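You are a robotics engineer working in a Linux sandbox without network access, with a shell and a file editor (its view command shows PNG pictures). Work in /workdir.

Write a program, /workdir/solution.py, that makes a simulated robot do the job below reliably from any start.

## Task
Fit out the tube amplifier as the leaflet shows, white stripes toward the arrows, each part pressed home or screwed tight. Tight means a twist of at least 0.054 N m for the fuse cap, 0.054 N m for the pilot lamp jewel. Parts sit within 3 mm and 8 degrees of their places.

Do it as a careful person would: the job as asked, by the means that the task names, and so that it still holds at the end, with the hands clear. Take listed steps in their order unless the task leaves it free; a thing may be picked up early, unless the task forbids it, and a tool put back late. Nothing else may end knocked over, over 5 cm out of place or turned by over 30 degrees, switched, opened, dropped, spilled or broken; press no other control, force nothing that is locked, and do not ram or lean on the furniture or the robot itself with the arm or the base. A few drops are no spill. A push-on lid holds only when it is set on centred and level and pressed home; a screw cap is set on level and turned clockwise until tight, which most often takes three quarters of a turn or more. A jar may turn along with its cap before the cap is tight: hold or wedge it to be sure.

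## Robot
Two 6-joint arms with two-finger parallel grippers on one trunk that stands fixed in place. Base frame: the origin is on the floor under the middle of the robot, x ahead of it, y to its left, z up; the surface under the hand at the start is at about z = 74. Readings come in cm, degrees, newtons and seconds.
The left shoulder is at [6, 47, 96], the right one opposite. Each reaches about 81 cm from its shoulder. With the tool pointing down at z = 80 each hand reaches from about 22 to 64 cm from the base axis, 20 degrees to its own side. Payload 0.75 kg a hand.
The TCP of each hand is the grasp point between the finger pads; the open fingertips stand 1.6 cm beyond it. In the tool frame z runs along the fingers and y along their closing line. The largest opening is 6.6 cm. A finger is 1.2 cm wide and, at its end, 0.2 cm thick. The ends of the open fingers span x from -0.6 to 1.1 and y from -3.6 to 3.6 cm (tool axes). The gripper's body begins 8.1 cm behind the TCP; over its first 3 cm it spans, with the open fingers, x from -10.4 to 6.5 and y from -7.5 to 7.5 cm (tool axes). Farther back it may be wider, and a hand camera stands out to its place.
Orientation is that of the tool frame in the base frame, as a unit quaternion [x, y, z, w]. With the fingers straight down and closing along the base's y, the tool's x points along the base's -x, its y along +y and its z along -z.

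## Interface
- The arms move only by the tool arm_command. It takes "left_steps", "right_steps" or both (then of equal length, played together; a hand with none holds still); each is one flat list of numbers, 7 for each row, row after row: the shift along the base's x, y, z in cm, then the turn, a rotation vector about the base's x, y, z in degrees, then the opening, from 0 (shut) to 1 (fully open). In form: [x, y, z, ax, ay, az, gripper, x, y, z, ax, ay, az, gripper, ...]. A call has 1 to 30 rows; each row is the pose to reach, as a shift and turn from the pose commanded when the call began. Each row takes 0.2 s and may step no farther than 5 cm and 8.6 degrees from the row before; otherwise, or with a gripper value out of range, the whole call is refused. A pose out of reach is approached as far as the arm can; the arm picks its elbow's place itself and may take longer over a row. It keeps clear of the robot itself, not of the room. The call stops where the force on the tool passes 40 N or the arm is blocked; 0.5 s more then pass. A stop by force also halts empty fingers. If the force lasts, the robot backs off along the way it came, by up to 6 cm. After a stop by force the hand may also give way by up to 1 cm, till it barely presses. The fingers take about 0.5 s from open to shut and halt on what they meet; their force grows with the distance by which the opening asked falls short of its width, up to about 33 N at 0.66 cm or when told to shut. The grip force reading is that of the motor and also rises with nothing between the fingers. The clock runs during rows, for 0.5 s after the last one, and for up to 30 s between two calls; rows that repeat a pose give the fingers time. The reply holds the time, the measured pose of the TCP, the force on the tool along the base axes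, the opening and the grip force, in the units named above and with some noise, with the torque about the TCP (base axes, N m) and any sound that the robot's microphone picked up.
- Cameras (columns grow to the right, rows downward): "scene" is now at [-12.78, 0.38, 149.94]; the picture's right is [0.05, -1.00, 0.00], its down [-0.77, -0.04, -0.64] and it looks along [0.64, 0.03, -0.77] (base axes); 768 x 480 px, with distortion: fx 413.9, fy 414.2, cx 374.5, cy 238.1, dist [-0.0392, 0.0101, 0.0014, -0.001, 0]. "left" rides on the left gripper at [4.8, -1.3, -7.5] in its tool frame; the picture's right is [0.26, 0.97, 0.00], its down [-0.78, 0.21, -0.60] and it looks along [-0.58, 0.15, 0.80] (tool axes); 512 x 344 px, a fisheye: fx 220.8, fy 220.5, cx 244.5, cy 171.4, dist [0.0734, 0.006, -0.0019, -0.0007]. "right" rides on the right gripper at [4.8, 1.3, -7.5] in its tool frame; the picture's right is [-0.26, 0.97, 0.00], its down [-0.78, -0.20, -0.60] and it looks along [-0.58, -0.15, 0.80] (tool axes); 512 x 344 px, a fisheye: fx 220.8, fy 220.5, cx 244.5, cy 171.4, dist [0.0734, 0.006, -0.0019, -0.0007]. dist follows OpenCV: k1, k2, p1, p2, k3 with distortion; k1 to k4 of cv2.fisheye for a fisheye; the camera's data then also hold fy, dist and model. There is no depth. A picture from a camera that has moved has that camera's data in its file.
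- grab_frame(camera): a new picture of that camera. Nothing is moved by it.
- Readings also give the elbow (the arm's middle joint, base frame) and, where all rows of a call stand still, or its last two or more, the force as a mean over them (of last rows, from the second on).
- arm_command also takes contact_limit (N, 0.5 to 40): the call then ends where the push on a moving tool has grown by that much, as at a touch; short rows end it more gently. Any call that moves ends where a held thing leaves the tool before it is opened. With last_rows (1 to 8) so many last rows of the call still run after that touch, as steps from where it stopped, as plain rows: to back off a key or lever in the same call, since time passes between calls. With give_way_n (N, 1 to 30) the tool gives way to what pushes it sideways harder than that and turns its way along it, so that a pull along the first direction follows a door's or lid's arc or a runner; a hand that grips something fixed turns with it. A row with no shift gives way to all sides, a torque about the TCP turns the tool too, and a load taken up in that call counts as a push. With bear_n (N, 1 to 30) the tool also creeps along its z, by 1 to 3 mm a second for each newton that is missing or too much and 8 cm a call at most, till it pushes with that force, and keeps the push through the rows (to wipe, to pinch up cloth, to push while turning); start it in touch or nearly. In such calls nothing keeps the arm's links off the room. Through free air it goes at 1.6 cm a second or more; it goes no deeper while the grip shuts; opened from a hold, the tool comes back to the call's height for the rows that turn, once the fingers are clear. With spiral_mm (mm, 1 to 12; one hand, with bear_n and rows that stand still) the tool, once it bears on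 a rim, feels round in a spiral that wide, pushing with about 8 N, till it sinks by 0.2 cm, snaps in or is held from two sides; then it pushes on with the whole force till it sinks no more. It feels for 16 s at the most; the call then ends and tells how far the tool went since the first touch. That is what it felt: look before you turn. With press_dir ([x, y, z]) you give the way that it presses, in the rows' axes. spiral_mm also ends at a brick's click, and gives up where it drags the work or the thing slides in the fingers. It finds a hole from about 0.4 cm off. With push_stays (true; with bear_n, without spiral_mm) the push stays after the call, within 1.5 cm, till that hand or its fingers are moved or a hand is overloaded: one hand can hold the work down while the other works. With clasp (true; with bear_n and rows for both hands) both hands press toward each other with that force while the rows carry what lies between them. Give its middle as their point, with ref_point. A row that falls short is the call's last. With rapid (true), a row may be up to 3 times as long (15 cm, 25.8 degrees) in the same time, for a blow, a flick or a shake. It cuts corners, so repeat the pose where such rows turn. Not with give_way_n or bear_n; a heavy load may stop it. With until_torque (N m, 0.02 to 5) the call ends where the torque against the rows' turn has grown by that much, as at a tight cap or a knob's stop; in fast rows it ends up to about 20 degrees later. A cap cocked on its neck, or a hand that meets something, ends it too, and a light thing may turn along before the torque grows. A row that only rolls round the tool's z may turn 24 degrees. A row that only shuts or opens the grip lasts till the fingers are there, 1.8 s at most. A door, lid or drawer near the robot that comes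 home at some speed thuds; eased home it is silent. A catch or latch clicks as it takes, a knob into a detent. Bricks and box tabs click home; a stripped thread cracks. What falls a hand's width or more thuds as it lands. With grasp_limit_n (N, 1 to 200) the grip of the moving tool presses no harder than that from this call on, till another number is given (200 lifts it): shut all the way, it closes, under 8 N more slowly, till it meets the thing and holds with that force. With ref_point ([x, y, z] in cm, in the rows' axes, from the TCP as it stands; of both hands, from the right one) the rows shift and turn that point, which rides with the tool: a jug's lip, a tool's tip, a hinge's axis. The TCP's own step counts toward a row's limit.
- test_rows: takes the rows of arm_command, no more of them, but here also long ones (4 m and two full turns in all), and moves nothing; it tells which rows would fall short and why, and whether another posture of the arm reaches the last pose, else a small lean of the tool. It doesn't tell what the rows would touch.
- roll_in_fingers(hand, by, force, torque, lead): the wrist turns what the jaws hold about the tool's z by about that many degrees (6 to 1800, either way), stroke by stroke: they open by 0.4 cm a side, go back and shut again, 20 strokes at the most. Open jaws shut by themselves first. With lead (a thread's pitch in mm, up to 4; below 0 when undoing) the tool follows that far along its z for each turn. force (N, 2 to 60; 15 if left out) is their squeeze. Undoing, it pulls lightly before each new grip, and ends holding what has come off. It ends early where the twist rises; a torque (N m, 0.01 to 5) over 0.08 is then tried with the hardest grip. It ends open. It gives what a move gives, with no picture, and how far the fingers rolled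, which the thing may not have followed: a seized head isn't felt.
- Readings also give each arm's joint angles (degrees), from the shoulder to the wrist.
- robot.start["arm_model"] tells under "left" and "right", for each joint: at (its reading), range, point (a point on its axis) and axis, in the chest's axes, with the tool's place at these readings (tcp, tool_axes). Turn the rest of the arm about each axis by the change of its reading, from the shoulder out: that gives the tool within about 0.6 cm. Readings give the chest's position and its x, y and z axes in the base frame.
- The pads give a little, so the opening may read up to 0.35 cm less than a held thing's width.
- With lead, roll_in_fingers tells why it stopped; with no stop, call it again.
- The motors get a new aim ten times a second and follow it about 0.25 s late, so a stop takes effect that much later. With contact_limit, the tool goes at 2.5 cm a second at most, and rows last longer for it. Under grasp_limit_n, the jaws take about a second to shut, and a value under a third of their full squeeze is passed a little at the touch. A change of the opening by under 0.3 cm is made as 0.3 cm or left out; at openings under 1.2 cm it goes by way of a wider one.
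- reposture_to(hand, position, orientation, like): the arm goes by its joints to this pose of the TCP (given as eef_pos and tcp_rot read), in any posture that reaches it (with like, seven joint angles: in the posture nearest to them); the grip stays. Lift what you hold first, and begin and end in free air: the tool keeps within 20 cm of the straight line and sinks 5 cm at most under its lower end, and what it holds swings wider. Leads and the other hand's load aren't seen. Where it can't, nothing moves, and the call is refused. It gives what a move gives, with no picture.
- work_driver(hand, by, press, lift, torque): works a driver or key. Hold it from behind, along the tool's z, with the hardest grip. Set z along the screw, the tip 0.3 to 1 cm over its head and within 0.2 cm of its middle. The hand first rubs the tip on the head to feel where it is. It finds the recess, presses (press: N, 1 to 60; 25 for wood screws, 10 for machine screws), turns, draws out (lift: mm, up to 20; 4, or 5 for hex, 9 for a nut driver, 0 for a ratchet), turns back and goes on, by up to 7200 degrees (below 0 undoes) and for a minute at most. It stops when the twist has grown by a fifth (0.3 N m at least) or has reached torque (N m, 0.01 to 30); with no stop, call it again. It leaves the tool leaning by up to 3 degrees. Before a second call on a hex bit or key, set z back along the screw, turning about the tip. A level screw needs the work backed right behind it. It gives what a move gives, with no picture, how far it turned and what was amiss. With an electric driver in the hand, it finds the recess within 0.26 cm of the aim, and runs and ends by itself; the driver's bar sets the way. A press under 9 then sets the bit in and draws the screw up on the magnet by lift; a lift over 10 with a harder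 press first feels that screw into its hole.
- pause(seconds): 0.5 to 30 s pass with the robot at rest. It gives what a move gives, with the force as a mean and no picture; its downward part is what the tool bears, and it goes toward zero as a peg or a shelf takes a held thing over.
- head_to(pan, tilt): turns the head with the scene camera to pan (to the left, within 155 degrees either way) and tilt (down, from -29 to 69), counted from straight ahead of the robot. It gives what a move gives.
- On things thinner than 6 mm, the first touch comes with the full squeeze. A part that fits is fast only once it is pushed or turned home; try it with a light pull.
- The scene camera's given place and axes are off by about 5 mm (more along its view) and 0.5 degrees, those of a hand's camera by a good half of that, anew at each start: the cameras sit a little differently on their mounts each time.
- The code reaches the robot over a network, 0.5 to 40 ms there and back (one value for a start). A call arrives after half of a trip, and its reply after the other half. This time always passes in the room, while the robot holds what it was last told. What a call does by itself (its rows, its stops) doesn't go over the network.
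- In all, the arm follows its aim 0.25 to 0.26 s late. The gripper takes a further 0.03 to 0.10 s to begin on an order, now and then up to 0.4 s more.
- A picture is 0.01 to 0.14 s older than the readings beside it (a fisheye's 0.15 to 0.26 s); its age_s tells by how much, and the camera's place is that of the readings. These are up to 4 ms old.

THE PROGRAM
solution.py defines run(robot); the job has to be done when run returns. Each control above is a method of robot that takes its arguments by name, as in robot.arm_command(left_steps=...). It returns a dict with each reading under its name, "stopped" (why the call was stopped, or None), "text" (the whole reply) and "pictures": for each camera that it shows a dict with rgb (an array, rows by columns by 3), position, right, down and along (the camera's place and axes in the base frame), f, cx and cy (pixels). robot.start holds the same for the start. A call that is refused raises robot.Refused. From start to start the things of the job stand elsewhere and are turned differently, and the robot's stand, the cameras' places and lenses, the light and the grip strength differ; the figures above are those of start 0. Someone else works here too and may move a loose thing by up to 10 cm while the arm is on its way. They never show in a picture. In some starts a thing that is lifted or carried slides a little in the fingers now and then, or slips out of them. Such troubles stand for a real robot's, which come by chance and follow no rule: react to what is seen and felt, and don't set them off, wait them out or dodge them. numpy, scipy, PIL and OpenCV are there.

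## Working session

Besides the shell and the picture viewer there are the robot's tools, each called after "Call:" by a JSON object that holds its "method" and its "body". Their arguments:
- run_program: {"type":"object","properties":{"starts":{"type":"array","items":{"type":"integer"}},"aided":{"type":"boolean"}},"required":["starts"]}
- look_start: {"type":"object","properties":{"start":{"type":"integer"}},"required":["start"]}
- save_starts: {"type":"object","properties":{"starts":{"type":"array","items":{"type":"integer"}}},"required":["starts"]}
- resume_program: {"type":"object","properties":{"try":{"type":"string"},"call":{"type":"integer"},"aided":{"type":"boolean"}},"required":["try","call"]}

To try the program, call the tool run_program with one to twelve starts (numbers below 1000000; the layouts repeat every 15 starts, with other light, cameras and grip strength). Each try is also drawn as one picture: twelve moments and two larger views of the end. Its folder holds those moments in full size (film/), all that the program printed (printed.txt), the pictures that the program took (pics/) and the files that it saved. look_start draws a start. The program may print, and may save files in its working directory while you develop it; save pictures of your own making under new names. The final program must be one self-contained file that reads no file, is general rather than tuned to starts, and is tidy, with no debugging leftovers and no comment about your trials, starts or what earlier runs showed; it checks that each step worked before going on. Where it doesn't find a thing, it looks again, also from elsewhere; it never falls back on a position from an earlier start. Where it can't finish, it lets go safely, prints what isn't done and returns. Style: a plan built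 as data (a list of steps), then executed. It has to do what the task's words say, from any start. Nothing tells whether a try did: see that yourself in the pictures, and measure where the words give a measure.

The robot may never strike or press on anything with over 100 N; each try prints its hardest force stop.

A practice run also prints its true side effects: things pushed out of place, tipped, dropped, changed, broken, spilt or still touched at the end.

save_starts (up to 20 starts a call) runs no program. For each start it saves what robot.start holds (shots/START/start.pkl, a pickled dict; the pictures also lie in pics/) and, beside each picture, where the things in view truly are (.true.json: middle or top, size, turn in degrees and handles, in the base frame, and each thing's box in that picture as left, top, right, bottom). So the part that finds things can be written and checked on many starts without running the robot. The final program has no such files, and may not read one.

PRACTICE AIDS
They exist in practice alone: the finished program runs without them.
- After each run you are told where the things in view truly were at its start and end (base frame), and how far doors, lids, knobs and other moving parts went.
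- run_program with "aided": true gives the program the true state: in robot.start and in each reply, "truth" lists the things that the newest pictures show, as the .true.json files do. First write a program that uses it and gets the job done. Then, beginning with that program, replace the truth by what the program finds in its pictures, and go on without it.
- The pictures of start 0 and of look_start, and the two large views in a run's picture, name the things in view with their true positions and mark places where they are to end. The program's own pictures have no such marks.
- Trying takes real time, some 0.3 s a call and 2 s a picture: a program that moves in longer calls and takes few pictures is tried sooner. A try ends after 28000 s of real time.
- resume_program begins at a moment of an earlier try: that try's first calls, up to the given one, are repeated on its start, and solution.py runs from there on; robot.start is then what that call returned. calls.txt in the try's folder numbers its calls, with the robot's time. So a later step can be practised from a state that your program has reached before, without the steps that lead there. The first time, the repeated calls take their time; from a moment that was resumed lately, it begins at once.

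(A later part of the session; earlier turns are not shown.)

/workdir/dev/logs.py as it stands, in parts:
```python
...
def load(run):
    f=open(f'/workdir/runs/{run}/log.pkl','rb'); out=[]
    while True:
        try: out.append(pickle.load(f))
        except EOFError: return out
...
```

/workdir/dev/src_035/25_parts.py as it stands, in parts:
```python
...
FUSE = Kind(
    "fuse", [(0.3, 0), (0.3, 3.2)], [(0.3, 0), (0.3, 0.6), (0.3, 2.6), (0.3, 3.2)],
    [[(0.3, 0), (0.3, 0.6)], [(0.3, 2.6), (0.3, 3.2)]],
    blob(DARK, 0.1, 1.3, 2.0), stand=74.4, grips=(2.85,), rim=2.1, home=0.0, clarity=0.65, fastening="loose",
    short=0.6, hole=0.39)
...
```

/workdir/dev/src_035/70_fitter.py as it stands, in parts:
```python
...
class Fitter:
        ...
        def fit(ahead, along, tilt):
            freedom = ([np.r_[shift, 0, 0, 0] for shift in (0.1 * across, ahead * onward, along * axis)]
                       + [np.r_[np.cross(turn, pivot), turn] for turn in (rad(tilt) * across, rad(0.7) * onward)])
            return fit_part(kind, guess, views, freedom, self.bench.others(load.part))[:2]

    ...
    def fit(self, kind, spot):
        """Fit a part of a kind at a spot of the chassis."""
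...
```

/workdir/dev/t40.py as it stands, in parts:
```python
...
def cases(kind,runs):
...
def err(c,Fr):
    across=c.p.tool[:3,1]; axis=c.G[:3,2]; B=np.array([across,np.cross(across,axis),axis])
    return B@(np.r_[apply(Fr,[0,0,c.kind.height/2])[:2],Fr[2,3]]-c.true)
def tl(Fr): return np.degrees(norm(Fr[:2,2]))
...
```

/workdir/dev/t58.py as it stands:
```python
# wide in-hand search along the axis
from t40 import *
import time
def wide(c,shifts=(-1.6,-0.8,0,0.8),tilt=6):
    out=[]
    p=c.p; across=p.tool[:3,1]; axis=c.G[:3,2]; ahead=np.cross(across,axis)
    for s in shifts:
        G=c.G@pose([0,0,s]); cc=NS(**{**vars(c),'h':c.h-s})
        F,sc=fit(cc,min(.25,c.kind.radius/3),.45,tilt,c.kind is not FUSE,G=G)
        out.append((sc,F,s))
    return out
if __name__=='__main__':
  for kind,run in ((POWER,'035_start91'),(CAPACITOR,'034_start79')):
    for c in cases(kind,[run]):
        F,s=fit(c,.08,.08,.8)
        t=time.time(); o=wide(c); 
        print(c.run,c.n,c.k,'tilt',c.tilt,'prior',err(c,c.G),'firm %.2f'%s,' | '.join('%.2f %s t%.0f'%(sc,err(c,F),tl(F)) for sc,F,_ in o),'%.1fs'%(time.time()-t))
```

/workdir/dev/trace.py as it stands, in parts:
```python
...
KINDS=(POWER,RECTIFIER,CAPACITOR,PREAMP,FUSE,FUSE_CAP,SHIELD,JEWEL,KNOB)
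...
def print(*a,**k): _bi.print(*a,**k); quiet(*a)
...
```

```bash
cd /workdir; cat src/30_arm.py src/40_room.py
```

```text
# ---------------------------------------------------------------- the arms

SHOULDERS = {"left": np.array([6.0, 47.0, 96.0]), "right": np.array([6.0, -47.0, 96.0])}
UPPER_ARM, FOREARM, HAND = np.array([6.0, 0.0, 30.0]), 30.0, 20.0
FULL_OPENING = 6.6
JOINT_LOW = rad([-170, -100, 22, -170, -100, -170])
JOINT_HIGH = rad([170, 68, 170, 170, 120, 170])
JITTER_ONWARD = rad([0.04, 0.08, 0.15, 0.14, 0.14, 0.2])
JITTER_BACK = rad([0.06, 0.25, 0.27, 0.18, 0.18, 0.25])
STIFFNESS = np.array([180.0, 265.0, 330.0, 50.0, 95.0, 20.0])
ERROR_SPREAD = np.r_[rad([1.5, 1, 1, 3, 3, 4]), [0.15] * 3, rad([0.3, 0.3]), [0.45] * 3, rad([0.3] * 3)]
VIEW_NOISE = np.r_[[0.04] * 3, rad([0.08, 0.12, 0.08])]


def forward(joints):
    """The tool's pose from the shoulder, for waist, shoulder, elbow, roll, pitch and tool roll."""
    upper = rot_z(joints[0]) @ rot_y(joints[1])
    fore = upper @ rot_y(joints[2])
    turn = fore @ rot_z(joints[3]) @ rot_y(joints[4]) @ rot_z(joints[5])
    return pose(upper @ UPPER_ARM + FOREARM * fore[:, 2] + HAND * turn[:, 2], turn)


def backward(tool):
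    """The joints for a tool pose from the shoulder, elbow up and wrist bent down; None out of reach."""
    wrist = tool[:3, 3] - HAND * tool[:3, 2]
    span, upper = norm(wrist), norm(UPPER_ARM)
    if not 8 < span < upper + FOREARM:
        return None
    crook = np.arctan2(UPPER_ARM[0], UPPER_ARM[2])
    bend = np.arccos((span ** 2 - upper ** 2 - FOREARM ** 2) / (2 * upper * FOREARM))
    waist = np.arctan2(wrist[1], wrist[0])
    shoulder = (np.arccos(wrist[2] / span) - crook
                - np.arctan2(FOREARM * np.sin(bend), upper + FOREARM * np.cos(bend)))
    rest = (rot_z(waist) @ rot_y(shoulder + bend + crook)).T @ tool[:3, :3]
    return np.array([waist, shoulder, bend + crook, np.arctan2(rest[1, 2], rest[0, 2]),
                     np.arccos(np.clip(rest[2, 2], -1, 1)), np.arctan2(rest[2, 1], -rest[2, 0])])


def lead(joints, way):
    """How far the aims have to lead joints that move this way (+1, -1, or 0 to rest): sag and friction."""
    upper = rot_y(joints[1])
    fore = upper @ rot_y(joints[2])
    on_elbow = 0.65 * fore[0, 2] + 0.25 * (fore @ rot_z(joints[3]) @ rot_y(joints[4]))[0, 2]
    on_shoulder = on_elbow + (upper @ UPPER_ARM)[0] / FOREARM
    sag = np.array([0, 0.03 + 1.07 * on_shoulder, 0.73 * on_elbow - 0.13, 0, 0.07, 0])
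    friction = np.array([0.13, 0.38 + 0.59 * on_shoulder, 0.25 + 0.25 * on_elbow, 0.13, 0.19, 0.15])
    return rad(way * friction - sag)


class Arm:
    """One arm. Its poses are true ones: the readings corrected by what the calibration found.

    errors holds the joints' offsets, the shoulder's shift and tilt, and the camera's shift and turn.
    aim holds the joints that are commanded (only roughly after a stop), way the direction in which each went last.
    """

    def __init__(self, robot, side):
        self.robot, self.side = robot, side
        self.sign = 1 if side == "left" else -1
        self.errors = np.zeros(len(ERROR_SPREAD))
        self.sounds, self.was_stopped = [], False
        self.take(robot.start)
        self.aim, self.way, self.grip = self.joints.copy(), np.zeros(6), FULL_OPENING
        self.mount = inverse(self.read_pose) @ Picture(robot.start["pictures"][side]).pose

    def take(self, reply):
        """Keep this arm's readings from a reply."""
        self.reply = reply
        self.read_pose = pose(reply[self.side + "_eef_pos"],
                              Rotation.from_quat(reply[self.side + "_tcp_rot"]).as_matrix())
        self.joints = backward(pose(-SHOULDERS[self.side]) @ self.read_pose)
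        if self.joints is None:
            self.joints = rad(np.delete(reply[self.side + "_joint angles"], 2))
            self.joints[[0, 3, 5]] *= -self.sign
        self.opening = reply[self.side + "_opening"]
        self.twist = -self.read_pose[:3, 2] @ reply[self.side + "_moment"]
        self.sounds += re.findall(r"heard: (.*)", reply["text"])

    def shoulder(self, errors):
        return pose(SHOULDERS[self.side] + errors[6:9], rot_vec([*errors[9:11], 0]))

    def tool_at(self, joints, errors=None):
        errors = self.errors if errors is None else errors
        return self.shoulder(errors) @ forward(joints + errors[:6])

    def camera_in_tool(self, errors=None):
        return nudged(self.mount, (self.errors if errors is None else errors)[11:])

    @property
    def tool(self):
        return self.tool_at(self.joints)

    @property
    def elbow(self):
        waist, shoulder = (self.joints + self.errors[:6])[:2]
        return apply(self.shoulder(self.errors), rot_z(waist) @ rot_y(shoulder) @ UPPER_ARM)

    def joints_for(self, tool):
        """The joint readings at which the tool has this pose; None where it can't."""
        joints = backward(inverse(self.shoulder(self.errors)) @ tool)
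        if joints is None:
            return None
        joints -= self.errors[:6]
        return joints if np.all((joints > JOINT_LOW) & (joints < JOINT_HIGH)) else None

    def effect(self, point):
        """How a point that rides with the tool shifts and turns with each joint."""
        here = self.tool @ pose(point)
        return np.array([difference(self.tool_at(self.joints + 1e-4 * axis) @ pose(point), here) / 1e-4
                         for axis in np.eye(6)]).T

    def strain(self, point):
        """How far the aims have to lead the joints for a point of the tool to bear down with one newton."""
        return -0.01 * self.effect(point)[2] / STIFFNESS

    def look(self):
        """A new picture of the hand's camera, posed by the arm's model."""
        picture = Picture(self.robot.grab_frame(camera=self.side)["pictures"][self.side])
        picture.joints, picture.tool, picture.opening = self.joints, self.tool, self.opening
        picture.pose = picture.tool @ self.camera_in_tool()
        picture.hands = [(picture.tool, picture.opening)]
        return picture

    def swing_to(self, joints):
        """Go by the joints through free air. This also pins down which pose is commanded."""
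        self.aim, self.way, self.was_stopped = joints + lead(joints, 0), np.zeros(6), False
        tool, like = forward(self.aim), np.degrees(self.aim)
        like[[0, 3, 5]] *= -self.sign
        self.take(self.robot.reposture_to(
            hand=self.side, position=(tool[:3, 3] + SHOULDERS[self.side]).tolist(),
            orientation=Rotation.from_matrix(tool[:3, :3]).as_quat().tolist(), like=np.insert(like, 2, 0).tolist()))

    def send(self, aims, rest=0, grip=None, pace=4.5, **options):
        """Drive through a list of joint aims, then rest for so many rows; False if that is cut short."""
        if grip is not None:
            self.grip = grip
        rows = []
        for start, aim in zip([self.aim, *aims], aims):
            for count in itertools.count(1):
                between = np.linspace(start, aim, count + 1)
                steps = np.array([difference(forward(b), forward(a)) for a, b in zip(between, between[1:])])
                if norm(steps[:, :3], axis=1).max() < pace and norm(steps[:, 3:], axis=1).max() < rad(8):
                    break
            rows += list(between[1:])
        rows += rows[-1:] * rest
        for first in range(0, len(rows), 30):
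            origin, numbers = forward(self.aim), []
            for self.aim in rows[first:first + 30]:
                step = difference(forward(self.aim), origin)
                numbers += [*step[:3], *np.degrees(step[3:]), np.clip(self.grip / FULL_OPENING, 0, 1)]
            self.take(self.robot.arm_command(**{self.side + "_steps": [float(v) for v in numbers]}, **options))
            if self.reply["stopped"]:
                self.aim, self.way, self.was_stopped = self.joints + lead(self.joints, 0), np.zeros(6), True
                return False
        return True

    def open_to(self, opening):
        self.send([self.aim], 3, opening)

    def shut(self, squeeze=200):
        self.send([self.aim], 3, 0, grasp_limit_n=squeeze)

    def relax(self):
        """Command the pose that the arm is in, so that it neither pushes nor creeps."""
        self.way = np.zeros(6)
        return self.send([self.joints + lead(self.joints, 0)], 1, pace=1.5)

    def line_to(self, *tools, pace=3.0, rest=2, push=0.0):
        """Move the tool in straight lines through these poses, by about pace cm a row, as far as it can reach."""
        path, last = [], self.tool
        for tool in tools:
            step = difference(tool, last)
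            count = int(max(norm(step[:3]) / pace, norm(step[3:]) / rad(min(6.5, 6 * pace)))) + 1
            path += [self.joints_for(nudged(last, step * (i + 1) / count)) for i in range(count)]
            last = tool
        return self.follow([joints for joints in path if joints is not None], rest, gently=pace < 1.5, push=push)

    def follow(self, path, rest=2, grip=None, gently=False, push=0.0):
        """Drive the joints along a path, bearing down with push newtons; gently, their slack is taken up first."""
        aims, strain = [], push * self.strain([0, 0, 0])
        for before, joints in zip([self.joints, *path], path):
            if np.any(joints != before):
                self.way = np.clip((joints - before) / rad(0.03), -1, 1)
            if gently and not aims:
                aims += [before + lead(before, 0.8 * self.way) + strain] * 2
            aims.append(joints + lead(joints, self.way) + strain)
        return self.send(aims, rest, grip)

    def step_toward(self, tool, point, across, height):
        """One step that puts a point of the tool in place while as few joints as can be have to break loose."""
        weights = 1 / np.r_[across, across, height, rad([1.2] * 3)]
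        wanted = difference(tool @ pose(point), self.tool @ pose(point)) * weights
        effect = self.effect(point) * weights[:, None]
        best = (np.inf, None)
        for chosen in itertools.product((False, True), repeat=6):
            chosen, change = np.array(chosen), np.zeros(6)
            if chosen.any():
                part = effect[:, chosen]
                change[chosen] = np.linalg.solve(part.T @ part + np.eye(chosen.sum()) / rad(3) ** 2, part.T @ wanted)
                jitter = norm(effect, axis=0) * np.where(change * self.way > 0, JITTER_ONWARD, JITTER_BACK)
                cost = np.sum((effect @ change - wanted) ** 2) + 0.7 * np.sum(jitter[chosen] ** 2)
                best = min(best, (cost, change), key=lambda entry: entry[0])
        change = best[1]
        onward, way = change * self.way >= 0, np.where(change == 0, self.way, np.sign(change))
        onward &= (change == 0) | (abs(self.way) == 1)
        self.way = way
        return self.send([np.where(onward, self.aim, self.joints + lead(self.joints, way)) + change], 2)

    def settle(self, tool, point, across=0.07, height=0.35, tries=6):
        """Creep up on a tool pose till a point that rides with the tool is within the tolerances."""
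        for attempt in range(tries):
            off = apply(self.tool, point) - apply(tool, point)
            if (norm(off[:2]) < across * (1 + 0.15 * attempt) and abs(off[2]) < height
                    and norm(difference(self.tool, tool)[3:]) < rad(1.8)):
                break
            self.step_toward(tool, point, across, height)

    def height_over(self, tool, point):
        return apply(self.tool, point)[2] - apply(tool, point)[2]

    def aside_of(self, tool, point):
        return (apply(self.tool, point) - apply(tool, point)) * [1, 1, 0]

    def lower(self, tool, point, rim=0.0, step=0.35):
        """Lower a point along the plumb line to its place, or till it is stopped; tells how high it is left.

        It is steered closely down to a rim at that height over its place; below, what it meets may guide it.
        """
        stalls, height = 0, self.height_over(tool, point)
        while height > 0.1 and stalls < 2:
            drop, aside = min(step, height), self.aside_of(tool, point)
            aside *= min(1.0, 0.2 / (norm(aside) + 1e-9)) if height < rim - 0.1 else 0.0
            if not self.step_toward(pose(aside) @ raised(tool, height - drop), point, 0.06, 0.1):
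                return self.height_over(tool, point)
            before, height = height, self.height_over(tool, point)
            on_rim = rim > 0 and abs(height - rim) < 0.25 and norm(self.aside_of(tool, point)) > 0.14
            stalls = stalls + 1 + on_rim if before - height < 0.3 * drop else 0
        return height

    @property
    def heard_snap(self):
        return any(word in sound for sound in self.sounds for word in ("snap", "click"))

    def press(self, point, force, step=5.0):
        """Push a point of the tool straight down, ever harder up to force (N) or till something snaps in."""
        upright = self.tool
        weights = 1 / np.r_[[0.05] * 3, rad([0.5] * 3)]
        effect = self.effect(point)
        follow = np.linalg.solve((effect.T * weights ** 2) @ effect + np.eye(6) / rad(4) ** 2, effect.T * weights ** 2)
        strain = self.strain(point)
        trim = lead(self.joints, np.sign(np.round(-follow[:, 2], 3)))
        for newtons in np.arange(step, force + 0.1, step):
            if self.heard_snap:
                break
            sunk = raised(upright, self.height_over(upright, point))
            change = follow @ difference(sunk @ pose(point), self.tool @ pose(point))
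            trim += 0.6 * change * [1, 0, 0, 1, 1, 0]
            if not self.send([self.joints + change + trim + newtons * strain], 2, pace=0.6):
                break
        self.relax()


def calibrate(views, chassis):
    """Fit the arms' errors and the chassis pose to views of the chassis: (arm, joints, fix) each."""
    arms = list(dict.fromkeys(view[0] for view in views))
    size = len(ERROR_SPREAD)
    weights = [np.linalg.cholesky(np.linalg.inv(np.linalg.inv(fix.information) + np.diag(VIEW_NOISE ** 2))).T
               for _, _, fix in views]

    def unpack(values):
        errors = {arm: values[3 + i * size:3 + (i + 1) * size] * ERROR_SPREAD for i, arm in enumerate(arms)}
        return errors, nudged(chassis, [values[0], values[1], 0, 0, 0, rad(1.5) * values[2]])

    def misfit(values):
        errors, frame = unpack(values)
        mounts = {arm: arm.camera_in_tool(errors[arm]) for arm in arms}
        return np.concatenate([values] + [
            weight @ difference(inverse(frame) @ arm.tool_at(joints, errors[arm]) @ mounts[arm], fix.camera)
            for weight, (arm, joints, fix) in zip(weights, views)])

    start = np.concatenate([np.zeros(3)] + [arm.errors / ERROR_SPREAD for arm in arms])
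    errors, frame = unpack(least_squares(misfit, start, loss="soft_l1", f_scale=2.5, ftol=1e-4).x)
    for arm in arms:
        arm.errors = errors[arm]
    return frame


# ---------------------------------------------------------------- what the hands must keep clear of

def box_points(low, high, step):
    """Points on the faces of a box."""
    grid = np.stack(np.meshgrid(*[np.linspace(a, b, int((b - a) / step) + 2) for a, b in zip(low, high)]), -1)
    grid = grid.reshape(-1, 3)
    return grid[np.any(np.isclose(grid, low) | np.isclose(grid, high), axis=1)]


def finger_surface():
    """Points on the finger on the +y side, with the fingers shut."""
    table, points = np.array(FINGER_SECTIONS)[::-1], []
    for z in (1.6, 1.1, 0.5, -0.2, -1, -1.9, -2.8, -3.8, -4.8, -5.7, -6.6):
        x0, x1, y0, y1 = (np.interp(z, table[:, 0], column) for column in table[:, 1:].T)
        points += [(x, y, z) for x in np.linspace(x0, x1, int((x1 - x0) / 0.9) + 2) for y in (y0, y1)]
    return np.array(points)


FINGER = finger_surface()
HAND_BODY = np.vstack([box_points((-2.3, -7.7, -10), (2.3, 7.7, -7.4), 1.5),
                       box_points((2.3, -2.8, -10.5), (6.6, 2.8, -6.8), 1.5),
                       box_points((-12, -2.6, -14), (-5.5, 2.6, -9.0), 1.8),
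                       box_points((-4, -4.5, -23), (4, 4.5, -10), 2.7)])
LEEWAY = np.r_[[0.25] * 2 * len(FINGER), [0.6] * len(HAND_BODY)]


def hand_points(*openings):
    finger = np.vstack([FINGER + [0, opening / 2, 0] for opening in openings])
    return np.vstack([finger, finger * [1, -1, 1], HAND_BODY])


def arm_points(arm):
    """Points on an arm's forearm and on its hand behind the fingers, and on where these get by a short rise or dip."""
    forearm = np.linspace(arm.elbow, apply(arm.tool, [0, 0, -HAND]), 11)[:, None] + box_points([-2] * 3, [2] * 3, 5)
    points = np.vstack([apply(arm.tool, HAND_BODY), *forearm])
    return np.vstack([points + rise * UP for rise in (-4, 0, 3, 6)])


def hull_points(kind):
    return np.vstack([circle(kind.radius_at(z) if z else kind.hull[0][0], z) for z in np.linspace(0, kind.height, 7)])


def outside(across, above):
    return np.where((across > 0) & (above > 0), np.hypot(across, above), np.maximum(across, above))


FLOOR_SLACK = 0.6


class Room:
    """The obstacles: upright posts (x, y, radius, top), blocks (frame, half sizes, top) and perhaps an arm.

    bounds holds the corners of the ground that the job's things take up; other things may stand beyond.
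    """

    def __init__(self, posts, blocks, bounds, arm=None):
        self.posts, self.blocks, self.bounds = np.array(posts, float).reshape(-1, 4), blocks, bounds
        self.arm = None if arm is None else cKDTree(arm_points(arm))

    def gaps(self, points):
        """How far each point is from the nearest obstacle."""
        gaps = points[:, 2] - TABLE_Z + FLOOR_SLACK
        low, high = points.min(axis=0) - 5, points.max(axis=0) + 5
        posts = self.posts[np.all((self.posts[:, :2] > low[:2]) & (self.posts[:, :2] < high[:2]), axis=1)
                           & (self.posts[:, 3] > low[2])]
        if len(posts):
            across = np.hypot(points[:, :1] - posts[:, 0], points[:, 1:2] - posts[:, 1]) - posts[:, 2]
            gaps = np.minimum(gaps, outside(across, points[:, 2:] - posts[:, 3]).min(axis=1))
        for frame, half, top in self.blocks:
            if top > low[2]:
                local = abs((points[:, :2] - frame[:2, 3]) @ frame[:2, :2]) - half
                gaps = np.minimum(gaps, outside(outside(*local.T), points[:, 2] - top))
        if self.arm is not None:
            gaps = np.minimum(gaps, self.arm.query(points, distance_upper_bound=6)[0] - 1.2)
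        return gaps

    def clearance(self, tool, opening):
        """How much room a hand has to spare."""
        return np.min(self.gaps(apply(tool, hand_points(opening))) - LEEWAY)

    def trespass(self, points):
        """How deep points reach into where a leaflet may lean (behind) or other work may lie (beside)."""
        (_, right), (back, left), height = *self.bounds, points[:, 2] - TABLE_Z
        behind = points[:, 0] - back - 2.5 - 0.25 * height
        beside = np.minimum(np.maximum(right - points[:, 1], points[:, 1] - left) - 4, 13 - height)
        return max(0.0, behind.max(), beside.max())
```

```bash
cd /workdir; cat src/60_planning.py src/20_chassis.py
```

```text
# ---------------------------------------------------------------- choosing grips and ways

LEANS, HEADINGS = rad(np.arange(-12, 67, 6)), rad(np.arange(-180, 180, 6))
HEADING_STEP = HEADINGS[1] - HEADINGS[0]
TWIST_COST = 3.0
STROKE_COST = 40.0  # of screwing with strokes of one heading step


@dataclass
class Grip:
    """How a hand takes an upright part: at which height over its foot, with what lean and heading."""
    kind: Kind
    height: float
    lean: float
    heading: float

    @property
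    def pad(self):
        """The point of the tool that lies on the part's axis."""
        return np.array([0.08 if self.kind.fastening == "screw" else 0.3, 0.0, 1.0])

    @property
    def width(self):
        return 2 * self.kind.radius_at(self.height)

    @property
    def opening(self):
        return self.width + (0.8 if self.kind.fastening == "screw" else 1.2)

    @property
    def clear(self):
        """How far the hand has to rise to be clear of the part."""
        return self.kind.height - self.height + 2.2

    def tool(self, foot, turn=0.0):
        return tool_pose(foot + self.height * UP, self.heading + turn, self.lean) @ pose(-self.pad)


def awkwardness(arm, room, tool, opening, rise):
    """How badly a tool pose, entered from rise above, suits the arm and the room; infinite where it won't do."""
    joints = arm.joints_for(tool)
    if joints is None:
        return np.inf
    elbow, roll, pitch, spin = np.degrees(joints[2:])
    if elbow < 35 or pitch < 15 or abs(roll) > 110 or abs(spin) > 155 or arm.joints_for(raised(tool, rise)) is None:
        return np.inf
    gap = room.clearance(tool, opening)
    if gap < 0:
        return np.inf
    return (max(0, 3 - elbow / 20) ** 2 + max(0, 2.6 - pitch / 15) ** 2 + (roll / 70) ** 2
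            + max(0, 1.6 - 2.5 * gap) ** 2 + (room.trespass(apply(tool, HAND_BODY)) / 1.5) ** 2)


def grip_at(kind, index):
    height, lean, heading = index
    return Grip(kind, kind.grips[height], LEANS[lean], HEADINGS[heading % len(HEADINGS)])


def grip_costs(arm, room, kind, foot):
    """The awkwardness of all grips of a part that stands on foot, by height, lean and heading."""
    costs = np.zeros((len(kind.grips), len(LEANS), len(HEADINGS)))
    for index in np.ndindex(costs.shape):
        grip = grip_at(kind, index)
        rise = max(grip.clear, kind.rim - kind.home + 3)
        costs[index] = (awkwardness(arm, room, grip.tool(foot), grip.opening, rise)
                        + ((grip.lean - kind.lean) / rad(40)) ** 2)
    return costs


def cheapest(costs):
    index = np.unravel_index(np.argmin(costs), costs.shape)
    return costs[index], index


def swept(costs, steps):
    """The worst cost on the way from each heading to the one so many steps on."""
    return np.max([np.roll(costs, -step, axis=2) for step in range(min(0, steps), max(0, steps) + 1)], axis=0)


def with_strokes(costs):
    """The costs of grips for screwing: the longer a stroke can be made clockwise from there, the better."""
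    return np.min([swept(costs, -steps) + STROKE_COST / steps for steps in range(2, 21)], axis=0)


def blindness(arm, seat):
    """The costs of the headings from which the hand's camera sees the stripe of a part in this seat badly."""
    aslant = abs(wrap(HEADINGS + arm.sign * rad(10) - yaw_of(seat) - np.pi / 2))
    return np.clip((aslant - rad(36)) / rad(11), 0, 2.5) ** 2


def stroke_end(arm, room, grip, foot, way):
    """How far a grip can be turned one way about a part that stands on foot."""
    turn = 0.0
    while abs(turn) < rad(80) and awkwardness(arm, room, grip.tool(foot, turn + way * rad(3)), grip.opening, 0) < 7:
        turn += way * rad(3)
    return turn


@dataclass
class Move:
    """Taking a part with a grip and turning it by an angle: on the way to its seat, or only where it stands."""
    cost: float
    part: Part
    grip: Grip
    turn: float
    in_place: bool = False


def plan_move(part, at_part, at_seat, seat):
    """The best next move for a part, from the costs of the grips where it stands and at its seat."""
    kind, count = part.kind, len(HEADINGS)
    if not kind.stripe:
        cost, index = cheapest(at_part + at_seat.min(axis=2, keepdims=True))
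        return Move(cost, part, grip_at(kind, index), HEADINGS[np.argmin(at_seat[index[:2]])] - HEADINGS[index[2]])
    turn = wrap(yaw_of(seat) - yaw_of(part.frame))
    needed = round(turn / HEADING_STEP)
    direct = [cheapest(at_part + np.roll(at_seat, -steps, axis=2)) for steps in range(count)]
    moves = [Move(direct[needed % count][0], part, grip_at(kind, direct[needed % count][1]), turn)]
    further = np.arange(-count // 2, count // 2)
    for steps in [*range(-24, -1), *range(2, 25)]:
        cost, index = cheapest(swept(at_part, steps))
        rest = min(direct[(needed - steps - more) % count][0] + (2 * TWIST_COST + abs(more) if more else 0)
                   for more in further)
        moves.append(Move(TWIST_COST + 0.5 * cost + rest, part, grip_at(kind, index), steps * HEADING_STEP, True))
    return min(moves, key=lambda move: move.cost)


def plumb_line(arm, tool, level):
    """The joints along a tool pose's plumb line, from there up to a level or as far as the arm gets."""
    line = []
    for rise in np.arange(0, max(level - tool[2, 3], 0) + 1.99, 2):
        joints = arm.joints_for(raised(tool, rise))
        if joints is None:
            break
        line.append(joints)
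    return line


def crossing(arm, start, end, tuck):
    """Joints from start to end, with the arm tucked in on the way, and how far the hand has come at each."""
    shares = np.linspace(0, 1, 13)
    path = start + np.outer(shares, end - start) + tuck * np.outer(np.sin(np.pi * shares), [0, -1, 1.3, 0, -0.3, 0])
    corners = np.array([apply(arm.tool_at(joints), [(-6, 0, -9), (0, 5, 1), (0, -5, 1)]) for joints in path])
    gone = np.r_[0, np.cumsum(norm(np.diff(corners, axis=0), axis=2).max(axis=1) + 1e-6)]
    marks = np.linspace(0, gone[-1], 1 + 3 * (1 + int(gone[-1] / 3.5)))
    return np.array([np.interp(marks, gone, angles) for angles in path.T]).T, marks


def find_way(arm, room, goal, points):
    """Joints that bring points of the tool clear of the room to a pose: the way up, and that across and down."""
    start, best = arm.tool, (-np.inf, None)
    for tuck, rise in itertools.product(rad([0, 12, 24]), range(0, 31, 2)):
        level = max(start[2, 3], goal[2, 3]) + rise
        up, down = plumb_line(arm, start, level) or [arm.joints], plumb_line(arm, goal, level)[::-1]
        if not down:
            raise Trouble(f"the {arm.side} arm can't reach there")
        across, gone = crossing(arm, up[-1], down[0], tuck)
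        spare = np.inf
        for joints, gap in zip(across, np.minimum(2.6, 0.8 + 0.45 * np.minimum(gone, gone[-1] - gone))):
            placed = apply(arm.tool_at(joints), points)
            spare = min(spare, room.gaps(placed).min() - gap, 1.5 - room.trespass(placed) if gap > 2 else np.inf)
            if spare < best[0]:
                break
        way = up[1:], up[-1:] + list(across[3:-1:3]) + down[:1] + down
        if spare >= 0:
            return way
        best = max(best, (spare, way), key=lambda entry: entry[0])
    if best[0] < -1.0:
        raise Trouble(f"there is no free way for the {arm.side} arm")
    return best[1]


def vantage(arm, room, target, heading, distances, slopes):
    """A tool pose, well clear of the room, from which the camera sees a point along a heading; None if none."""
    for distance, slope, askew in itertools.product(distances, rad(slopes), rad([12, 26])):
        tool = tool_pose([0, 0, 0], heading, rad(54) - slope + askew)
        eye = target + distance * (np.sin(slope) * UP - np.cos(slope) * rot_z(heading)[:, 0])
        tool[:3, 3] = eye - tool[:3, :3] @ arm.camera_in_tool()[:3, 3]
        if (room.gaps(np.linspace(target, eye, 20)[2:]).min() > 0.2
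                and awkwardness(arm, room, raised(tool, -1), FULL_OPENING, 6) < 8
                and all(room.clearance(raised(tool, rise), FULL_OPENING) > 0.7 for rise in (-1, 5, 10, 15))):
            return tool
    return None


# ---------------------------------------------------------------- the chassis
# Its frame lies in the middle of the top plate: x to the right, y to the back, z up.

TABLE_Z = 74.0
PLATE_Z = TABLE_Z + 5.6
CHASSIS_HALF = (18.0, 11.5)
OCTALS = [(-14.5 + 5.8 * i, 1.0, 1.57) for i in range(6)] + [(12.2, -4.4, 1.57)]
NOVALS = [(x, -4.4, 1.0) for x in (-11.6, -5.8, 0.0)]
FUSE_HOLDER = (5.8, -4.4, 2.1)
SHAFTS = [(x, -8.8, 1.4) for x in (2.5, 8.5, 14.5)]
LAMP = (-15.0, -9.0, 1.1)
MARKS = ([("octal", place) for place in OCTALS] + [("noval", place) for place in NOVALS]
         + [("arrow", (x, y - 2.225, 0)) for x, y, _ in OCTALS]
         + [("arrow", (x, y - 2.03, 0)) for x, y, _ in NOVALS]
         + [("dot", (x + 1.9 * np.sin(a), y + 1.9 * np.cos(a), 0))
            for x, y, _ in SHAFTS for a in rad(27 * np.arange(-5, 6))])
MARK_SCALE = 20


def mark_pattern(kind):
    """How a mark looks from above, at MARK_SCALE pixels a cm."""
    half = round(MARK_SCALE * {"octal": 1.15, "noval": 0.85, "arrow": 0.5, "dot": 0.35}[kind])
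    size = 2 * half + 1
    line = (np.arange(4 * size) - (4 * size - 1) / 2) / (4 * MARK_SCALE)
    x, y = np.meshgrid(line, line)

    def holes(circle, radius, degrees):
        return np.any([np.hypot(x - circle * np.cos(a), y - circle * np.sin(a)) < radius
                       for a in rad(degrees)], axis=0)

    if kind == "octal":
        shade = np.where(np.hypot(x, y) < 1.55, 1.0, 0.4)
        shade[holes(0.87, 0.17, 22.5 + 45 * np.arange(8)) | (np.hypot(x, y) < 0.43)] = 0
        shade[(abs(x) < 0.13) & (y < 0) & (y > -0.55)] = 0
    elif kind == "noval":
        shade = np.where(np.hypot(x, y) < 1.15, 1.0, 0.5)
        shade[holes(0.6, 0.09, 36 * np.arange(1, 10) - 90)] = 0
    elif kind == "arrow":
        shade = (y > -0.3) & (abs(x) < 0.7 * (0.3 - y))
    else:
        shade = np.hypot(x, y) < 0.11
    return cv2.resize(shade.astype(np.float32), (size, size), interpolation=cv2.INTER_AREA)


PATTERNS = {kind: mark_pattern(kind) for kind in ("octal", "noval", "arrow", "dot")}


def match_mark(picture, camera, kind, place, window):
    """How well a mark fits round its place, for a camera posed in the chassis frame; None if unseen."""
    pixels = picture.project(np.array(place) + np.array([[0, 0, 0], [0.1, 0, 0], [0, 0.1, 0]]), camera)
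    sharpness = np.linalg.svd(10 * (pixels[1:] - pixels[0]))[1]
    if not picture.inside(pixels[0], 4) or sharpness[1] < (6.0 if kind in ("dot", "noval") else 2.0):
        return None
    pattern = cv2.GaussianBlur(PATTERNS[kind], (0, 0), 0.8 * MARK_SCALE / np.sqrt(sharpness.prod()),
                               borderType=cv2.BORDER_REPLICATE)
    half = len(pattern) // 2 + round(window * MARK_SCALE)
    line = np.arange(-half, half + 1) / MARK_SCALE
    x, y = np.meshgrid(line, line)
    patch = picture.read(picture.project(np.stack([x, y, 0 * x], -1) + place, camera))
    return cv2.matchTemplate(patch, pattern, cv2.TM_CCOEFF_NORMED)


def slide_onto_marks(picture, camera, window):
    """The camera pose shifted level so that the large marks fit best."""
    votes = np.zeros((2 * round(window * MARK_SCALE) + 1,) * 2, np.float32)
    for kind, place in MARKS:
        scores = match_mark(picture, camera, kind, place, window) if kind in ("octal", "arrow") else None
        if scores is not None:
            slack = np.ones((1 + 2 * round(1.6 * window),) * 2)
            votes += cv2.dilate(np.clip(scores - 0.6, 0, 1), slack) * (2 if kind == "octal" else 1)
    shift, _ = summit(cv2.GaussianBlur(votes, (0, 0), 3))
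    return camera if shift is None else nudged(camera, np.r_[-shift / MARK_SCALE, 0, 0, 0, 0])


@dataclass
class Fix:
    """A camera's pose in the chassis frame, as the marks in one picture give it."""
    camera: np.ndarray
    information: np.ndarray
    marks: int


def fix_on_chassis(picture, guess, spread, turn_spread, search=0.0, others=()):
    """Locate a camera by the marks on the chassis, from a guess that is good to about the spreads."""
    camera = slide_onto_marks(picture, guess, search) if search else guess
    guess = camera
    hidden = hidden_by(picture, apply(picture.pose @ inverse(guess), [place for _, place in MARKS]), others)
    prior = np.r_[[1 / spread] * 3, [1 / turn_spread] * 3]
    for window in (0.9, 0.5, 0.3, 0.25) if turn_spread > rad(1) else (0.4, 0.25):
        places, pixels, large = [], [], 0
        for kind, place in itertools.compress(MARKS, ~hidden):
            if kind in ("noval", "dot") and window > 0.4:
                continue
            scores = match_mark(picture, camera, kind, place, window)
            shift, score = (None, 0) if scores is None else summit(scores)
            if score > (0.8 if kind == "dot" else 0.77):
                places.append(place)
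                pixels.append(picture.project(place + np.r_[shift / MARK_SCALE, 0], camera))
                large += kind != "dot"
        if len(places) < 4 or large < 2:
            return None

        def misfit(step):
            seen = picture.project(places, nudged(guess, step)) - pixels
            return np.r_[seen.ravel() / 0.25, step * prior]

        fit = least_squares(misfit, difference(camera, guess), loss="soft_l1", x_scale=1 / prior)
        camera = nudged(guess, fit.x)
    good = norm(fit.fun[:-6].reshape(-1, 2), axis=1) < 3
    if good.sum() < max(4, 0.6 * len(good)):
        return None
    return Fix(camera, fit.jac.T @ fit.jac, int(good.sum()))


def plan_view(picture, height, corner, size, step):
    """The picture as it lies on a level plane; rows run along x, columns along y."""
    x, y = np.meshgrid(*[corner[i] + step * np.arange(round(size[i] / step)) for i in (0, 1)], indexing="ij")
    return picture.read(picture.project(np.stack([x, y, height + 0 * x], -1)), picture.rgb)


def find_chassis(picture):
    """The fix of a scene picture on the chassis, found by the pattern of its white sockets; None if unseen."""
    corner, step = np.array([20.0, -45.0]), 0.25
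    light = np.log(plan_view(picture, PLATE_Z + 1.3, corner, (70, 90), step).min(axis=2) + 15)
    blobs = np.clip(cv2.GaussianBlur(light, (0, 0), 0.8 / step) - cv2.GaussianBlur(light, (0, 0), 2 / step), -1, 0.3)
    frame, score = best_placing([(blobs, place) for place in OCTALS + NOVALS], corner, step, rad(np.arange(0, 360, 2)))
    if score < 0.12:
        return None
    return fix_on_chassis(picture, inverse(raised(frame, PLATE_Z)) @ picture.pose, 0.7, rad(1.1))


def level_chassis(picture, fix):
    """The chassis pose that a picture's fix gives, as it stands level on the table."""
    found = picture.pose @ inverse(fix.camera)
    return pose([*picture.point_at(picture.project(found[:3, 3]), PLATE_Z)[:2], PLATE_Z], rot_z(yaw_of(found)))


def best_placing(members, corner, step, yaws):
    """The level pose at which a pattern of places, each with its own score map, has the best mean score."""
    best = (None, -np.inf)
    for yaw in yaws:
        total = 0
        for scores, place in members:
            rows, columns = rot_z(yaw)[:2, :2] @ place[:2] / step
            total = total + cv2.warpAffine(scores, np.array([[1, 0, -columns], [0, 1, -rows]]), scores.shape[::-1])
        peak = np.unravel_index(np.argmax(total), total.shape)
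        if total[peak] / len(members) > best[1]:
            best = pose([*(corner + step * np.array(peak)), 0], rot_z(yaw)), total[peak] / len(members)
    return best
```

```bash
cd /workdir/dev; cat > t59.py <<'E'
from t58 import *
import pickle
runs=[r for r in sorted(os.listdir('/workdir/runs')) if r[:3] in('034','035','032') and r!='032_start74']
out=[]
for kind in KINDS.values():
    for run in runs:
        try: cs=list(cases(kind,[run]))
        except Exception as e: print(run,kind.name,e); continue
        for c in cs:
            if c.tilt>6 or c.k>6: continue
            F,s=fit(c,.08,.08,.8,c.kind is not FUSE)
            sh=[-x for x in np.arange(0,kind.height-c.h+0.3,0.8)][:4]
            o=wide(c,sh)
            out.append((kind.name,c.run,c.n,c.k,c.tilt,err(c,c.G),(s,err(c,F)),[(sc,err(c,F),tl(F)) for sc,F,_ in o]))
pickle.dump(out,open('t59.pkl','wb'))
E
time python3 t59.py; cat > t60.py <<'E'
import pickle,numpy as np
np.set_printoptions(precision=2,suppress=True,linewidth=220)
out=pickle.load(open('t59.pkl','rb'))
for name in dict.fromkeys(o[0] for o in out):
    C=[o for o in out if o[0]==name]
    print(name,len(C),'firm score pct',np.percentile([o[6][0] for o in C],[0,5,25,50,75]),'prior z err pct',np.percentile([o[5][2] for o in C],[0,5,50,95,100]))
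    for o in C:
        near=max(o[6][0]+.06,o[7][0][0]); 
        for sc,e,t in o[7][1:]:
            if sc>near and abs(e[2]-o[7][0][1][2])>.3 or abs(o[5][2])>.5:
                print('   ',o[1:5],'prior',o[5],'firm %.2f'%o[6][0],o[6][1],' | '.join('%.2f %s t%.0f'%x for x in o[7])); break
E
python3 t60.py
```

```text
power tube 199 firm score pct [0.29 0.38 0.48 0.52 0.57] prior z err pct [-0.2  -0.08  0.06  0.28  1.62]
    ('03591', 106, 1, 1) prior [-0.06  0.1   1.51] firm 0.32 [-0.03  0.12  1.62] 0.38 [0.04 0.49 1.65] t1 | 0.49 [-0.01  0.08  0.04] t1 | 0.51 [-0.01  0.08  0.04] t1 | 0.36 [-0.01  0.15  0.01] t2
    ('03591', 109, 2, 1) prior [-0.08  0.07  1.47] firm 0.36 [0.04 0.23 1.62] 0.41 [0.01 0.38 1.64] t2 | 0.53 [-0.01  0.05  0.01] t0 | 0.52 [-0.01  0.05  0.01] t0 | 0.40 [-0.03  0.25 -0.13] t2
    ('03591', 127, 3, 3) prior [ 0.01 -0.09  1.59] firm 0.34 [0.12 0.1  1.61] 0.39 [0.04 0.29 1.75] t4 | 0.46 [ 0.05 -0.11  0.28] t3 | 0.46 [ 0.05 -0.11  0.28] t3 | 0.47 [0.11 0.08 0.05] t2
    ('03591', 145, 4, 2) prior [-0.08 -0.13  1.49] firm 0.33 [-0.03 -0.28  1.54] 0.41 [0.05 0.26 1.6 ] t1 | 0.41 [-0.01  0.23 -0.13] t0 | 0.48 [-0.03  0.05  0.05] t1 | 0.41 [-0.01  0.26 -0.15] t1
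    ('03591', 164, 5, 5) prior [-0.06 -0.34  1.62] firm 0.36 [-0.24 -0.35  1.58] 0.30 [-0.02  0.01  2.19] t0 | 0.42 [-0.02 -0.02  0.36] t2 | 0.41 [ 0.02  0.24 -0.05] t3 | 0.36 [-0.03  0.17 -0.38] t3
rectifier 48 firm score pct [0.41 0.46 0.5  0.54 0.56] prior z err pct [-0.13 -0.06  0.08  0.29  0.49]
capacitor 101 firm score pct [0.17 0.57 0.63 0.65 0.69] prior z err pct [-0.13 -0.06  0.06  0.37  1.35]
    ('03479', 269, 4, 1) prior [ 0.06 -1.59  1.35] firm 0.17 [-0.06 -1.5   1.4 ] 0.51 [-0.01 -0.23  0.02] t1 | 0.52 [-0.01 -0.22  0.01] t1 | 0.52 [-0.02 -0.21 -0.01] t1
    ('03591', 576, 3, 1) prior [ 0.05 -0.04  0.55] firm 0.67 [ 0.06 -0.2   0.35] 0.65 [ 0.06 -0.19  0.32] t1 | 0.65 [ 0.06 -0.19  0.32] t1 | 0.41 [ 0.11 -0.24 -1.11] t0
preamp tube 139 firm score pct [0.27 0.39 0.47 0.51 0.57] prior z err pct [-0.12 -0.08  0.01  0.16  0.38]
fuse 62 firm score pct [0.46 0.48 0.52 0.57 0.59] prior z err pct [-0.11 -0.08  0.    0.08  0.1 ]
shield 136 firm score pct [0.64 0.67 0.7  0.72 0.75] prior z err pct [-0.07 -0.03  0.06  0.11  0.21]
knob 109 firm score pct [0.46 0.51 0.58 0.62 0.66] prior z err pct [-0.26 -0.06  0.02  0.13  0.41]
real	1m38.424s
user	1m54.964s
sys	0m1.129s
```

```bash
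cd /workdir; awk '/===== capacitor/{f=1} f{print; n++} n>45{exit}' runs/034_start79/trace.txt | cut -c1-200
```

```text
[213] ===== capacitor (14.5, 1.0)
[217] choose right [ 60.35 -42.17  74.8 ] cost 0.0 h 7.4 lean 18 head -6 turn 45 sure 16.5 views 0 
[219]  locate 1 True 0.79 [ 60.39 -42.16] TRUE d [ 0.03 -0.05  0.  ] yaw -44 tilt 0
[222]  locate 1 True 0.63 [ 60.38 -42.14] TRUE d [ 0.04 -0.05  0.  ] yaw -44 tilt 0
[222]  locate 2 True 0.70 [ 60.39 -42.15] TRUE d [ 0.04 -0.05  0.  ] yaw -44 tilt 0
[224]  lower h 0.00 off [-0.15 -0.02] rot [0.2 0.6 0.2] F [-1.3, 0.3, 5.1]
[226]  took opening 3.36 of 3.42 pad off [-0.07 -0.02 -0.11]
[231]   stripe 0 turn -0 sure 24.3
[231]  view fits 0.58 0.65 0.61 0.66 own moved [-0.02 -0.05  0.11] marks 18 at [14.78  0.9   4.85] yaw 0.3 tilt [-0.2 -0.1] TRUE d [ 0.03 -0.16 -0.15] yaw 0 tilt 0
[233]  view fits 0.63 0.69  moved [-0.06 -0.01  0.06] marks 19 at [14.48  0.77  3.03] yaw 0.0 tilt [-0.1  0.8] TRUE d [ 0.04 -0.02 -0.13] yaw 0 tilt 0
[243]  lower h 1.11 off [0.08 0.11] rot [ 0.8 -1.3 -0.2] F [13.7, 7.9, 1.4]
[247]  pressed [14.45  0.9   0.72] yaw -0.2 tilt [ 0.8 -1.1] []
[255]  pressed [14.73  0.55  0.14] yaw -0.1 tilt [ 0.6 -0.7] []
fit: the capacitor does not snap in
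[257] put back
[263]   stripe -46 turn -2 sure 8.2
[263]  view fits 0.16 0.83 0.21 0.41 0.23 0.84 own moved [ 2.02 -0.37 -1.18] marks None at [39.89 11.53 -1.42] yaw -46.4 tilt [-2.  -7.5] TRUE d [-0.1  -0.52 -0.38] yaw -46 tilt 8
[269]  view fits 0.17 0.40 0.16 0.53 0.21 0.53 own moved [ 1.92 -0.36 -1.55] marks None at [39.4   9.63 -1.26] yaw -46.8 tilt [-0.7 -1.1] TRUE d [-0.02 -0.02 -0.04] yaw -47 tilt 1
[278]  lower h 0.03 off [ 0.23 -0.01] rot [-0.5  0.2 -0.1] F [-4.8, 0.1, 3.3]
[284] survey 19 [49.97 -3.05] [('shield', [34.9, 15.1]), ('shield', [32.6, 26.7]), ('shield', [40.1, 23.7]), ('knob', [41.1, -33.6]), ('knob', [38.9, -25.8]), ('knob', [29.4, -13.7]), ('fuse c', [47.2
[284] ===== capacitor (14.5, 1.0)
[286] choose right [ 58.96 -29.2   74.8 ] cost 0.1 h 7.4 lean 18 head 72 turn -36 sure 12.0 views 2 
[288]  locate 1 True 0.77 [ 58.96 -29.22] TRUE d [ 0.06 -0.08  0.  ] yaw 36 tilt 0
[291]  locate 1 True 0.70 [ 58.92 -29.27] TRUE d [ 0.01 -0.04  0.  ] yaw 36 tilt 0
[291]  locate 2 True 0.67 [ 58.94 -29.24] TRUE d [ 0.04 -0.06  0.  ] yaw 36 tilt 0
[293]  lower h -0.16 off [-0.08 -0.  ] rot [ 0.   0.3 -0.1] F [-10.9, -2.3, 2.6]
[294]  took opening 3.36 of 3.42 pad off [-0.09 -0.01 -0.17]
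[297]   stripe -1 turn -1 sure 19.4
[297]  view fits 0.67 0.71  moved [ 0.02 -0.07  0.13] marks 16 at [14.53  1.03  4.25] yaw -0.9 tilt [-0.1 -0.8] TRUE d [-0.01 -0.08 -0.25] yaw -1 tilt 0
[300]  view fits 0.59 0.64  moved [-0.01 -0.02 -0.02] marks 18 at [14.49  1.03  2.5 ] yaw 0.2 tilt [-0.6  1.1] TRUE d [ 0.03  0.02 -0.1 ] yaw 0 tilt 1
[310]  lower h 0.47 off [0.35 0.26] rot [-0.6  1.4  0. ] F [-6.3, -4.4, 12.7]
   [314] heard: snap
[315]  pressed [14.38  1.11  0.23] yaw 0.3 tilt [-0.8  1.7] ['snap']
[318]  END fit 0.60 [-0.01  0.    0.43] tilt 0.9 marks 17 TRUE d [0.02 0.05 0.  ] yaw 1 tilt 3
[318] ===== capacitor (12.2, -4.4)
[318] choose right [ 60.63 -42.15  74.8 ] cost 0.0 h 7.4 lean 18 head -6 turn 47 sure 15.0 views 1 
[320]  locate 1 True 0.78 [ 60.62 -42.14] TRUE d [-0.05 -0.08  0.  ] yaw -47 tilt 0
[323]  locate 1 True 0.63 [ 60.61 -42.13] TRUE d [-0.05 -0.08  0.  ] yaw -47 tilt 0
[323]  locate 2 True 0.70 [ 60.62 -42.14] TRUE d [-0.05 -0.08  0.  ] yaw -47 tilt 0
[325]  lower h 0.06 off [-0.17 -0.01] rot [-0.   0.4  0.1] F [-2.6, -0.6, 3.6]
[327]  took opening 3.36 of 3.42 pad off [-0.1  -0.01 -0.17]
[330]   stripe 0 turn 0 sure 23.5
[330]  view fits 0.69 0.69  moved [-0.05  0.01  0.05] marks 30 at [12.23 -4.51  4.23] yaw 0.3 tilt [0.1 0.7] TRUE d [ 0.09 -0.11 -0.03] yaw 0 tilt 0
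[332]  view fits 0.69 0.72  moved [-0.07 -0.02  0.21] marks 29 at [12.35 -4.49  3.3 ] yaw 0.3 tilt [ 0.3 -0.5] TRUE d [ 0.07 -0.13 -0.2 ] yaw 0 tilt 0
[347]  lower h 0.68 off [0.23 0.2 ] rot [ 0.8 -1.2  0.1] F [-8.7, -7.4, 14.3]
   [352] heard: snap
```

```bash
cd /workdir; grep -n -i -B6 -A14 "not to be seen in the hand\|was stopped" runs/034_start82/trace.txt | cut -c1-200 | head -50; grep -h "stopped" runs/03[2-5]*/trace.txt | cut -c1-160 | sed 's/^ *\[[0-9]*\]//' | sort | uniq -c | sort -rn | head -20
```

```text
74-[224]  locate 1 True 0.74 [ 61.71 -41.77] TRUE d [ 0.25 -0.49  0.  ] yaw -45 tilt 0
75-[226]  locate 1 True 0.61 [ 61.74 -41.76] TRUE d [ 0.26 -0.52  0.  ] yaw -45 tilt 0
76-[226]  locate 2 True 0.66 [ 61.72 -41.77] TRUE d [ 0.25 -0.5   0.  ] yaw -45 tilt 0
77-[228]  lower h -0.18 off [-0.07 -0.1 ] rot [-0.1  0.2 -0.3] F [-3.6, -0.7, 4.2]
78-[231]  took opening 3.36 of 3.42 pad off [ 0.07 -0.08  0.04]
79-   [233] stopped in row 4 (right hand): the held thing left the tool; the commanded pose is now the measured one
80:fit: the right arm was stopped: stopped in row 4 (right hand): the held thing left the tool; the commanded pose is now the measured one
81-[239] survey 19 [49.17 -0.85] [('shield', [38.8, 26.4]), ('shield', [37.8, 21.6]), ('shield', [45.8, 34.5]), ('knob', [39.9, -25.2]), ('knob', [32.2, -20.0]), ('knob', [47.5, -22.6]), ('fuse c', [4
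82-[239] ===== capacitor (14.5, 1.0)
83-[241] choose right [ 60.75 -28.8   74.8 ] cost 0.1 h 7.4 lean 18 head 72 turn -36 sure 14.6 views 2 
84-[243]  locate 1 True 0.78 [ 60.8  -28.77] TRUE d [ 0.24 -0.5   0.  ] yaw 35 tilt 0
85-[245]  locate 1 True 0.68 [ 60.77 -28.75] TRUE d [ 0.25 -0.48  0.  ] yaw 35 tilt 0
86-[245]  locate 2 True 0.70 [ 60.78 -28.76] TRUE d [ 0.25 -0.49  0.  ] yaw 35 tilt 0
87-[246]  lower h 0.08 off [-0.14 -0.02] rot [-0.1  0.5 -0.1] F [-13.8, -3.6, 1.5]
88-[249]  took opening 3.37 of 3.42 pad off [ 0.1   0.07 -0.15]
89-[252]   stripe -1 turn -1 sure 22.3
90-[252]  view fits 0.61 0.62  moved [-0.11  0.03  0.05] marks 18 at [14.68  0.85  4.15] yaw -1.0 tilt [0.3 0.9] TRUE d [ 0.12 -0.25 -0.15] yaw -4 tilt 1
91-[254]  view fits 0.64 0.63  moved [-0.12  0.03  0.02] marks 19 at [14.6   0.87  2.85] yaw -0.2 tilt [-0.2  0.3] TRUE d [ 0.1  -0.27 -0.05] yaw -4 tilt 0
92-[265]  lower h 0.59 off [0.3  0.27] rot [-0.4  0.4  0.4] F [-13.5, -10.0, 7.9]
93-   [269] heard: snap
94-[270]  pressed [14.32  1.08  0.26] yaw 0.4 tilt [-0.7  0.6] ['snap']
      2  stops so far: 1, the hardest at 58 N | stopped in row 5 (left hand): the force on the tool passed its limit at 58 N (the readings are from after the st
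      1 fit: the right arm was stopped: stopped in row 4 (right hand): the held thing left the tool; the commanded pose is now the measured one
      1 fit: the left arm was stopped: stopped in row 11 (left hand): the force on the tool passed its limit at 40 N (the readings are from after the stop); the command
      1  stops so far: 9, the hardest at 40 N | stopped in row 3 (left hand): the arm was blocked (hand on something outside); the commanded pose is now the mea
      1  stops so far: 8, the hardest at 40 N | stopped in row 1 (left hand): the arm was blocked (hand on something outside); the commanded pose is now the mea
      1  stops so far: 7, the hardest at 40 N | stopped in row 1 (left hand): the arm was blocked (hand on something outside); the commanded pose is now the mea
      1  stops so far: 6, the hardest at 66 N | stopped in row 5 (left hand): the force on the tool passed its limit at 49 N (the readings are from after the st
      1  stops so far: 6, the hardest at 48 N | stopped in row 4 (right hand): the force on the tool passed its limit at 40 N (the readings are from after the 
      1  stops so far: 6, the hardest at 40 N | stopped in row 3 (left hand): the arm was blocked (hand on something outside); the commanded pose is now the mea
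      1  stops so far: 5, the hardest at 66 N | stopped in row 5 (left hand): the force on the tool passed its limit at 66 N (the readings are from after the st
      1  stops so far: 5, the hardest at 62 N | stopped in row 6 (left hand): the force on the tool passed its limit at 40 N (the readings are from after the st
      1  stops so far: 5, the hardest at 48 N | stopped in row 4 (left hand): the force on the tool passed its limit at 40 N (the readings are from after the st
      1  stops so far: 5, the hardest at 40 N | stopped in row 3 (left hand): the force on the tool passed its limit at 40 N (the readings are from after the st
      1  stops so far: 4, the hardest at 62 N | stopped in row 4 (left hand): the force on the tool passed its limit at 40 N (the readings are from after the st
      1  stops so far: 4, the hardest at 58 N | stopped in row 4 (left hand): the force on the tool passed its limit at 47 N (the readings are from after the st
      1  stops so far: 4, the hardest at 51 N | stopped in row 5 (left hand): the force on the tool passed its limit at 42 N (the readings are from after the st
      1  stops so far: 4, the hardest at 48 N | stopped in row 5 (left hand): the force on the tool passed its limit at 48 N (the readings are from after the st
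      1  stops so far: 4, the hardest at 40 N | stopped in row 3 (left hand): the arm was blocked (hand on something outside); the commanded pose is now the mea
      1  stops so far: 3, the hardest at 62 N | stopped in row 4 (left hand): the force on the tool passed its limit at 62 N (the readings are from after the st
      1  stops so far: 3, the hardest at 58 N | stopped in row 5 (left hand): the force on the tool passed its limit at 57 N (the readings are from after the st
```

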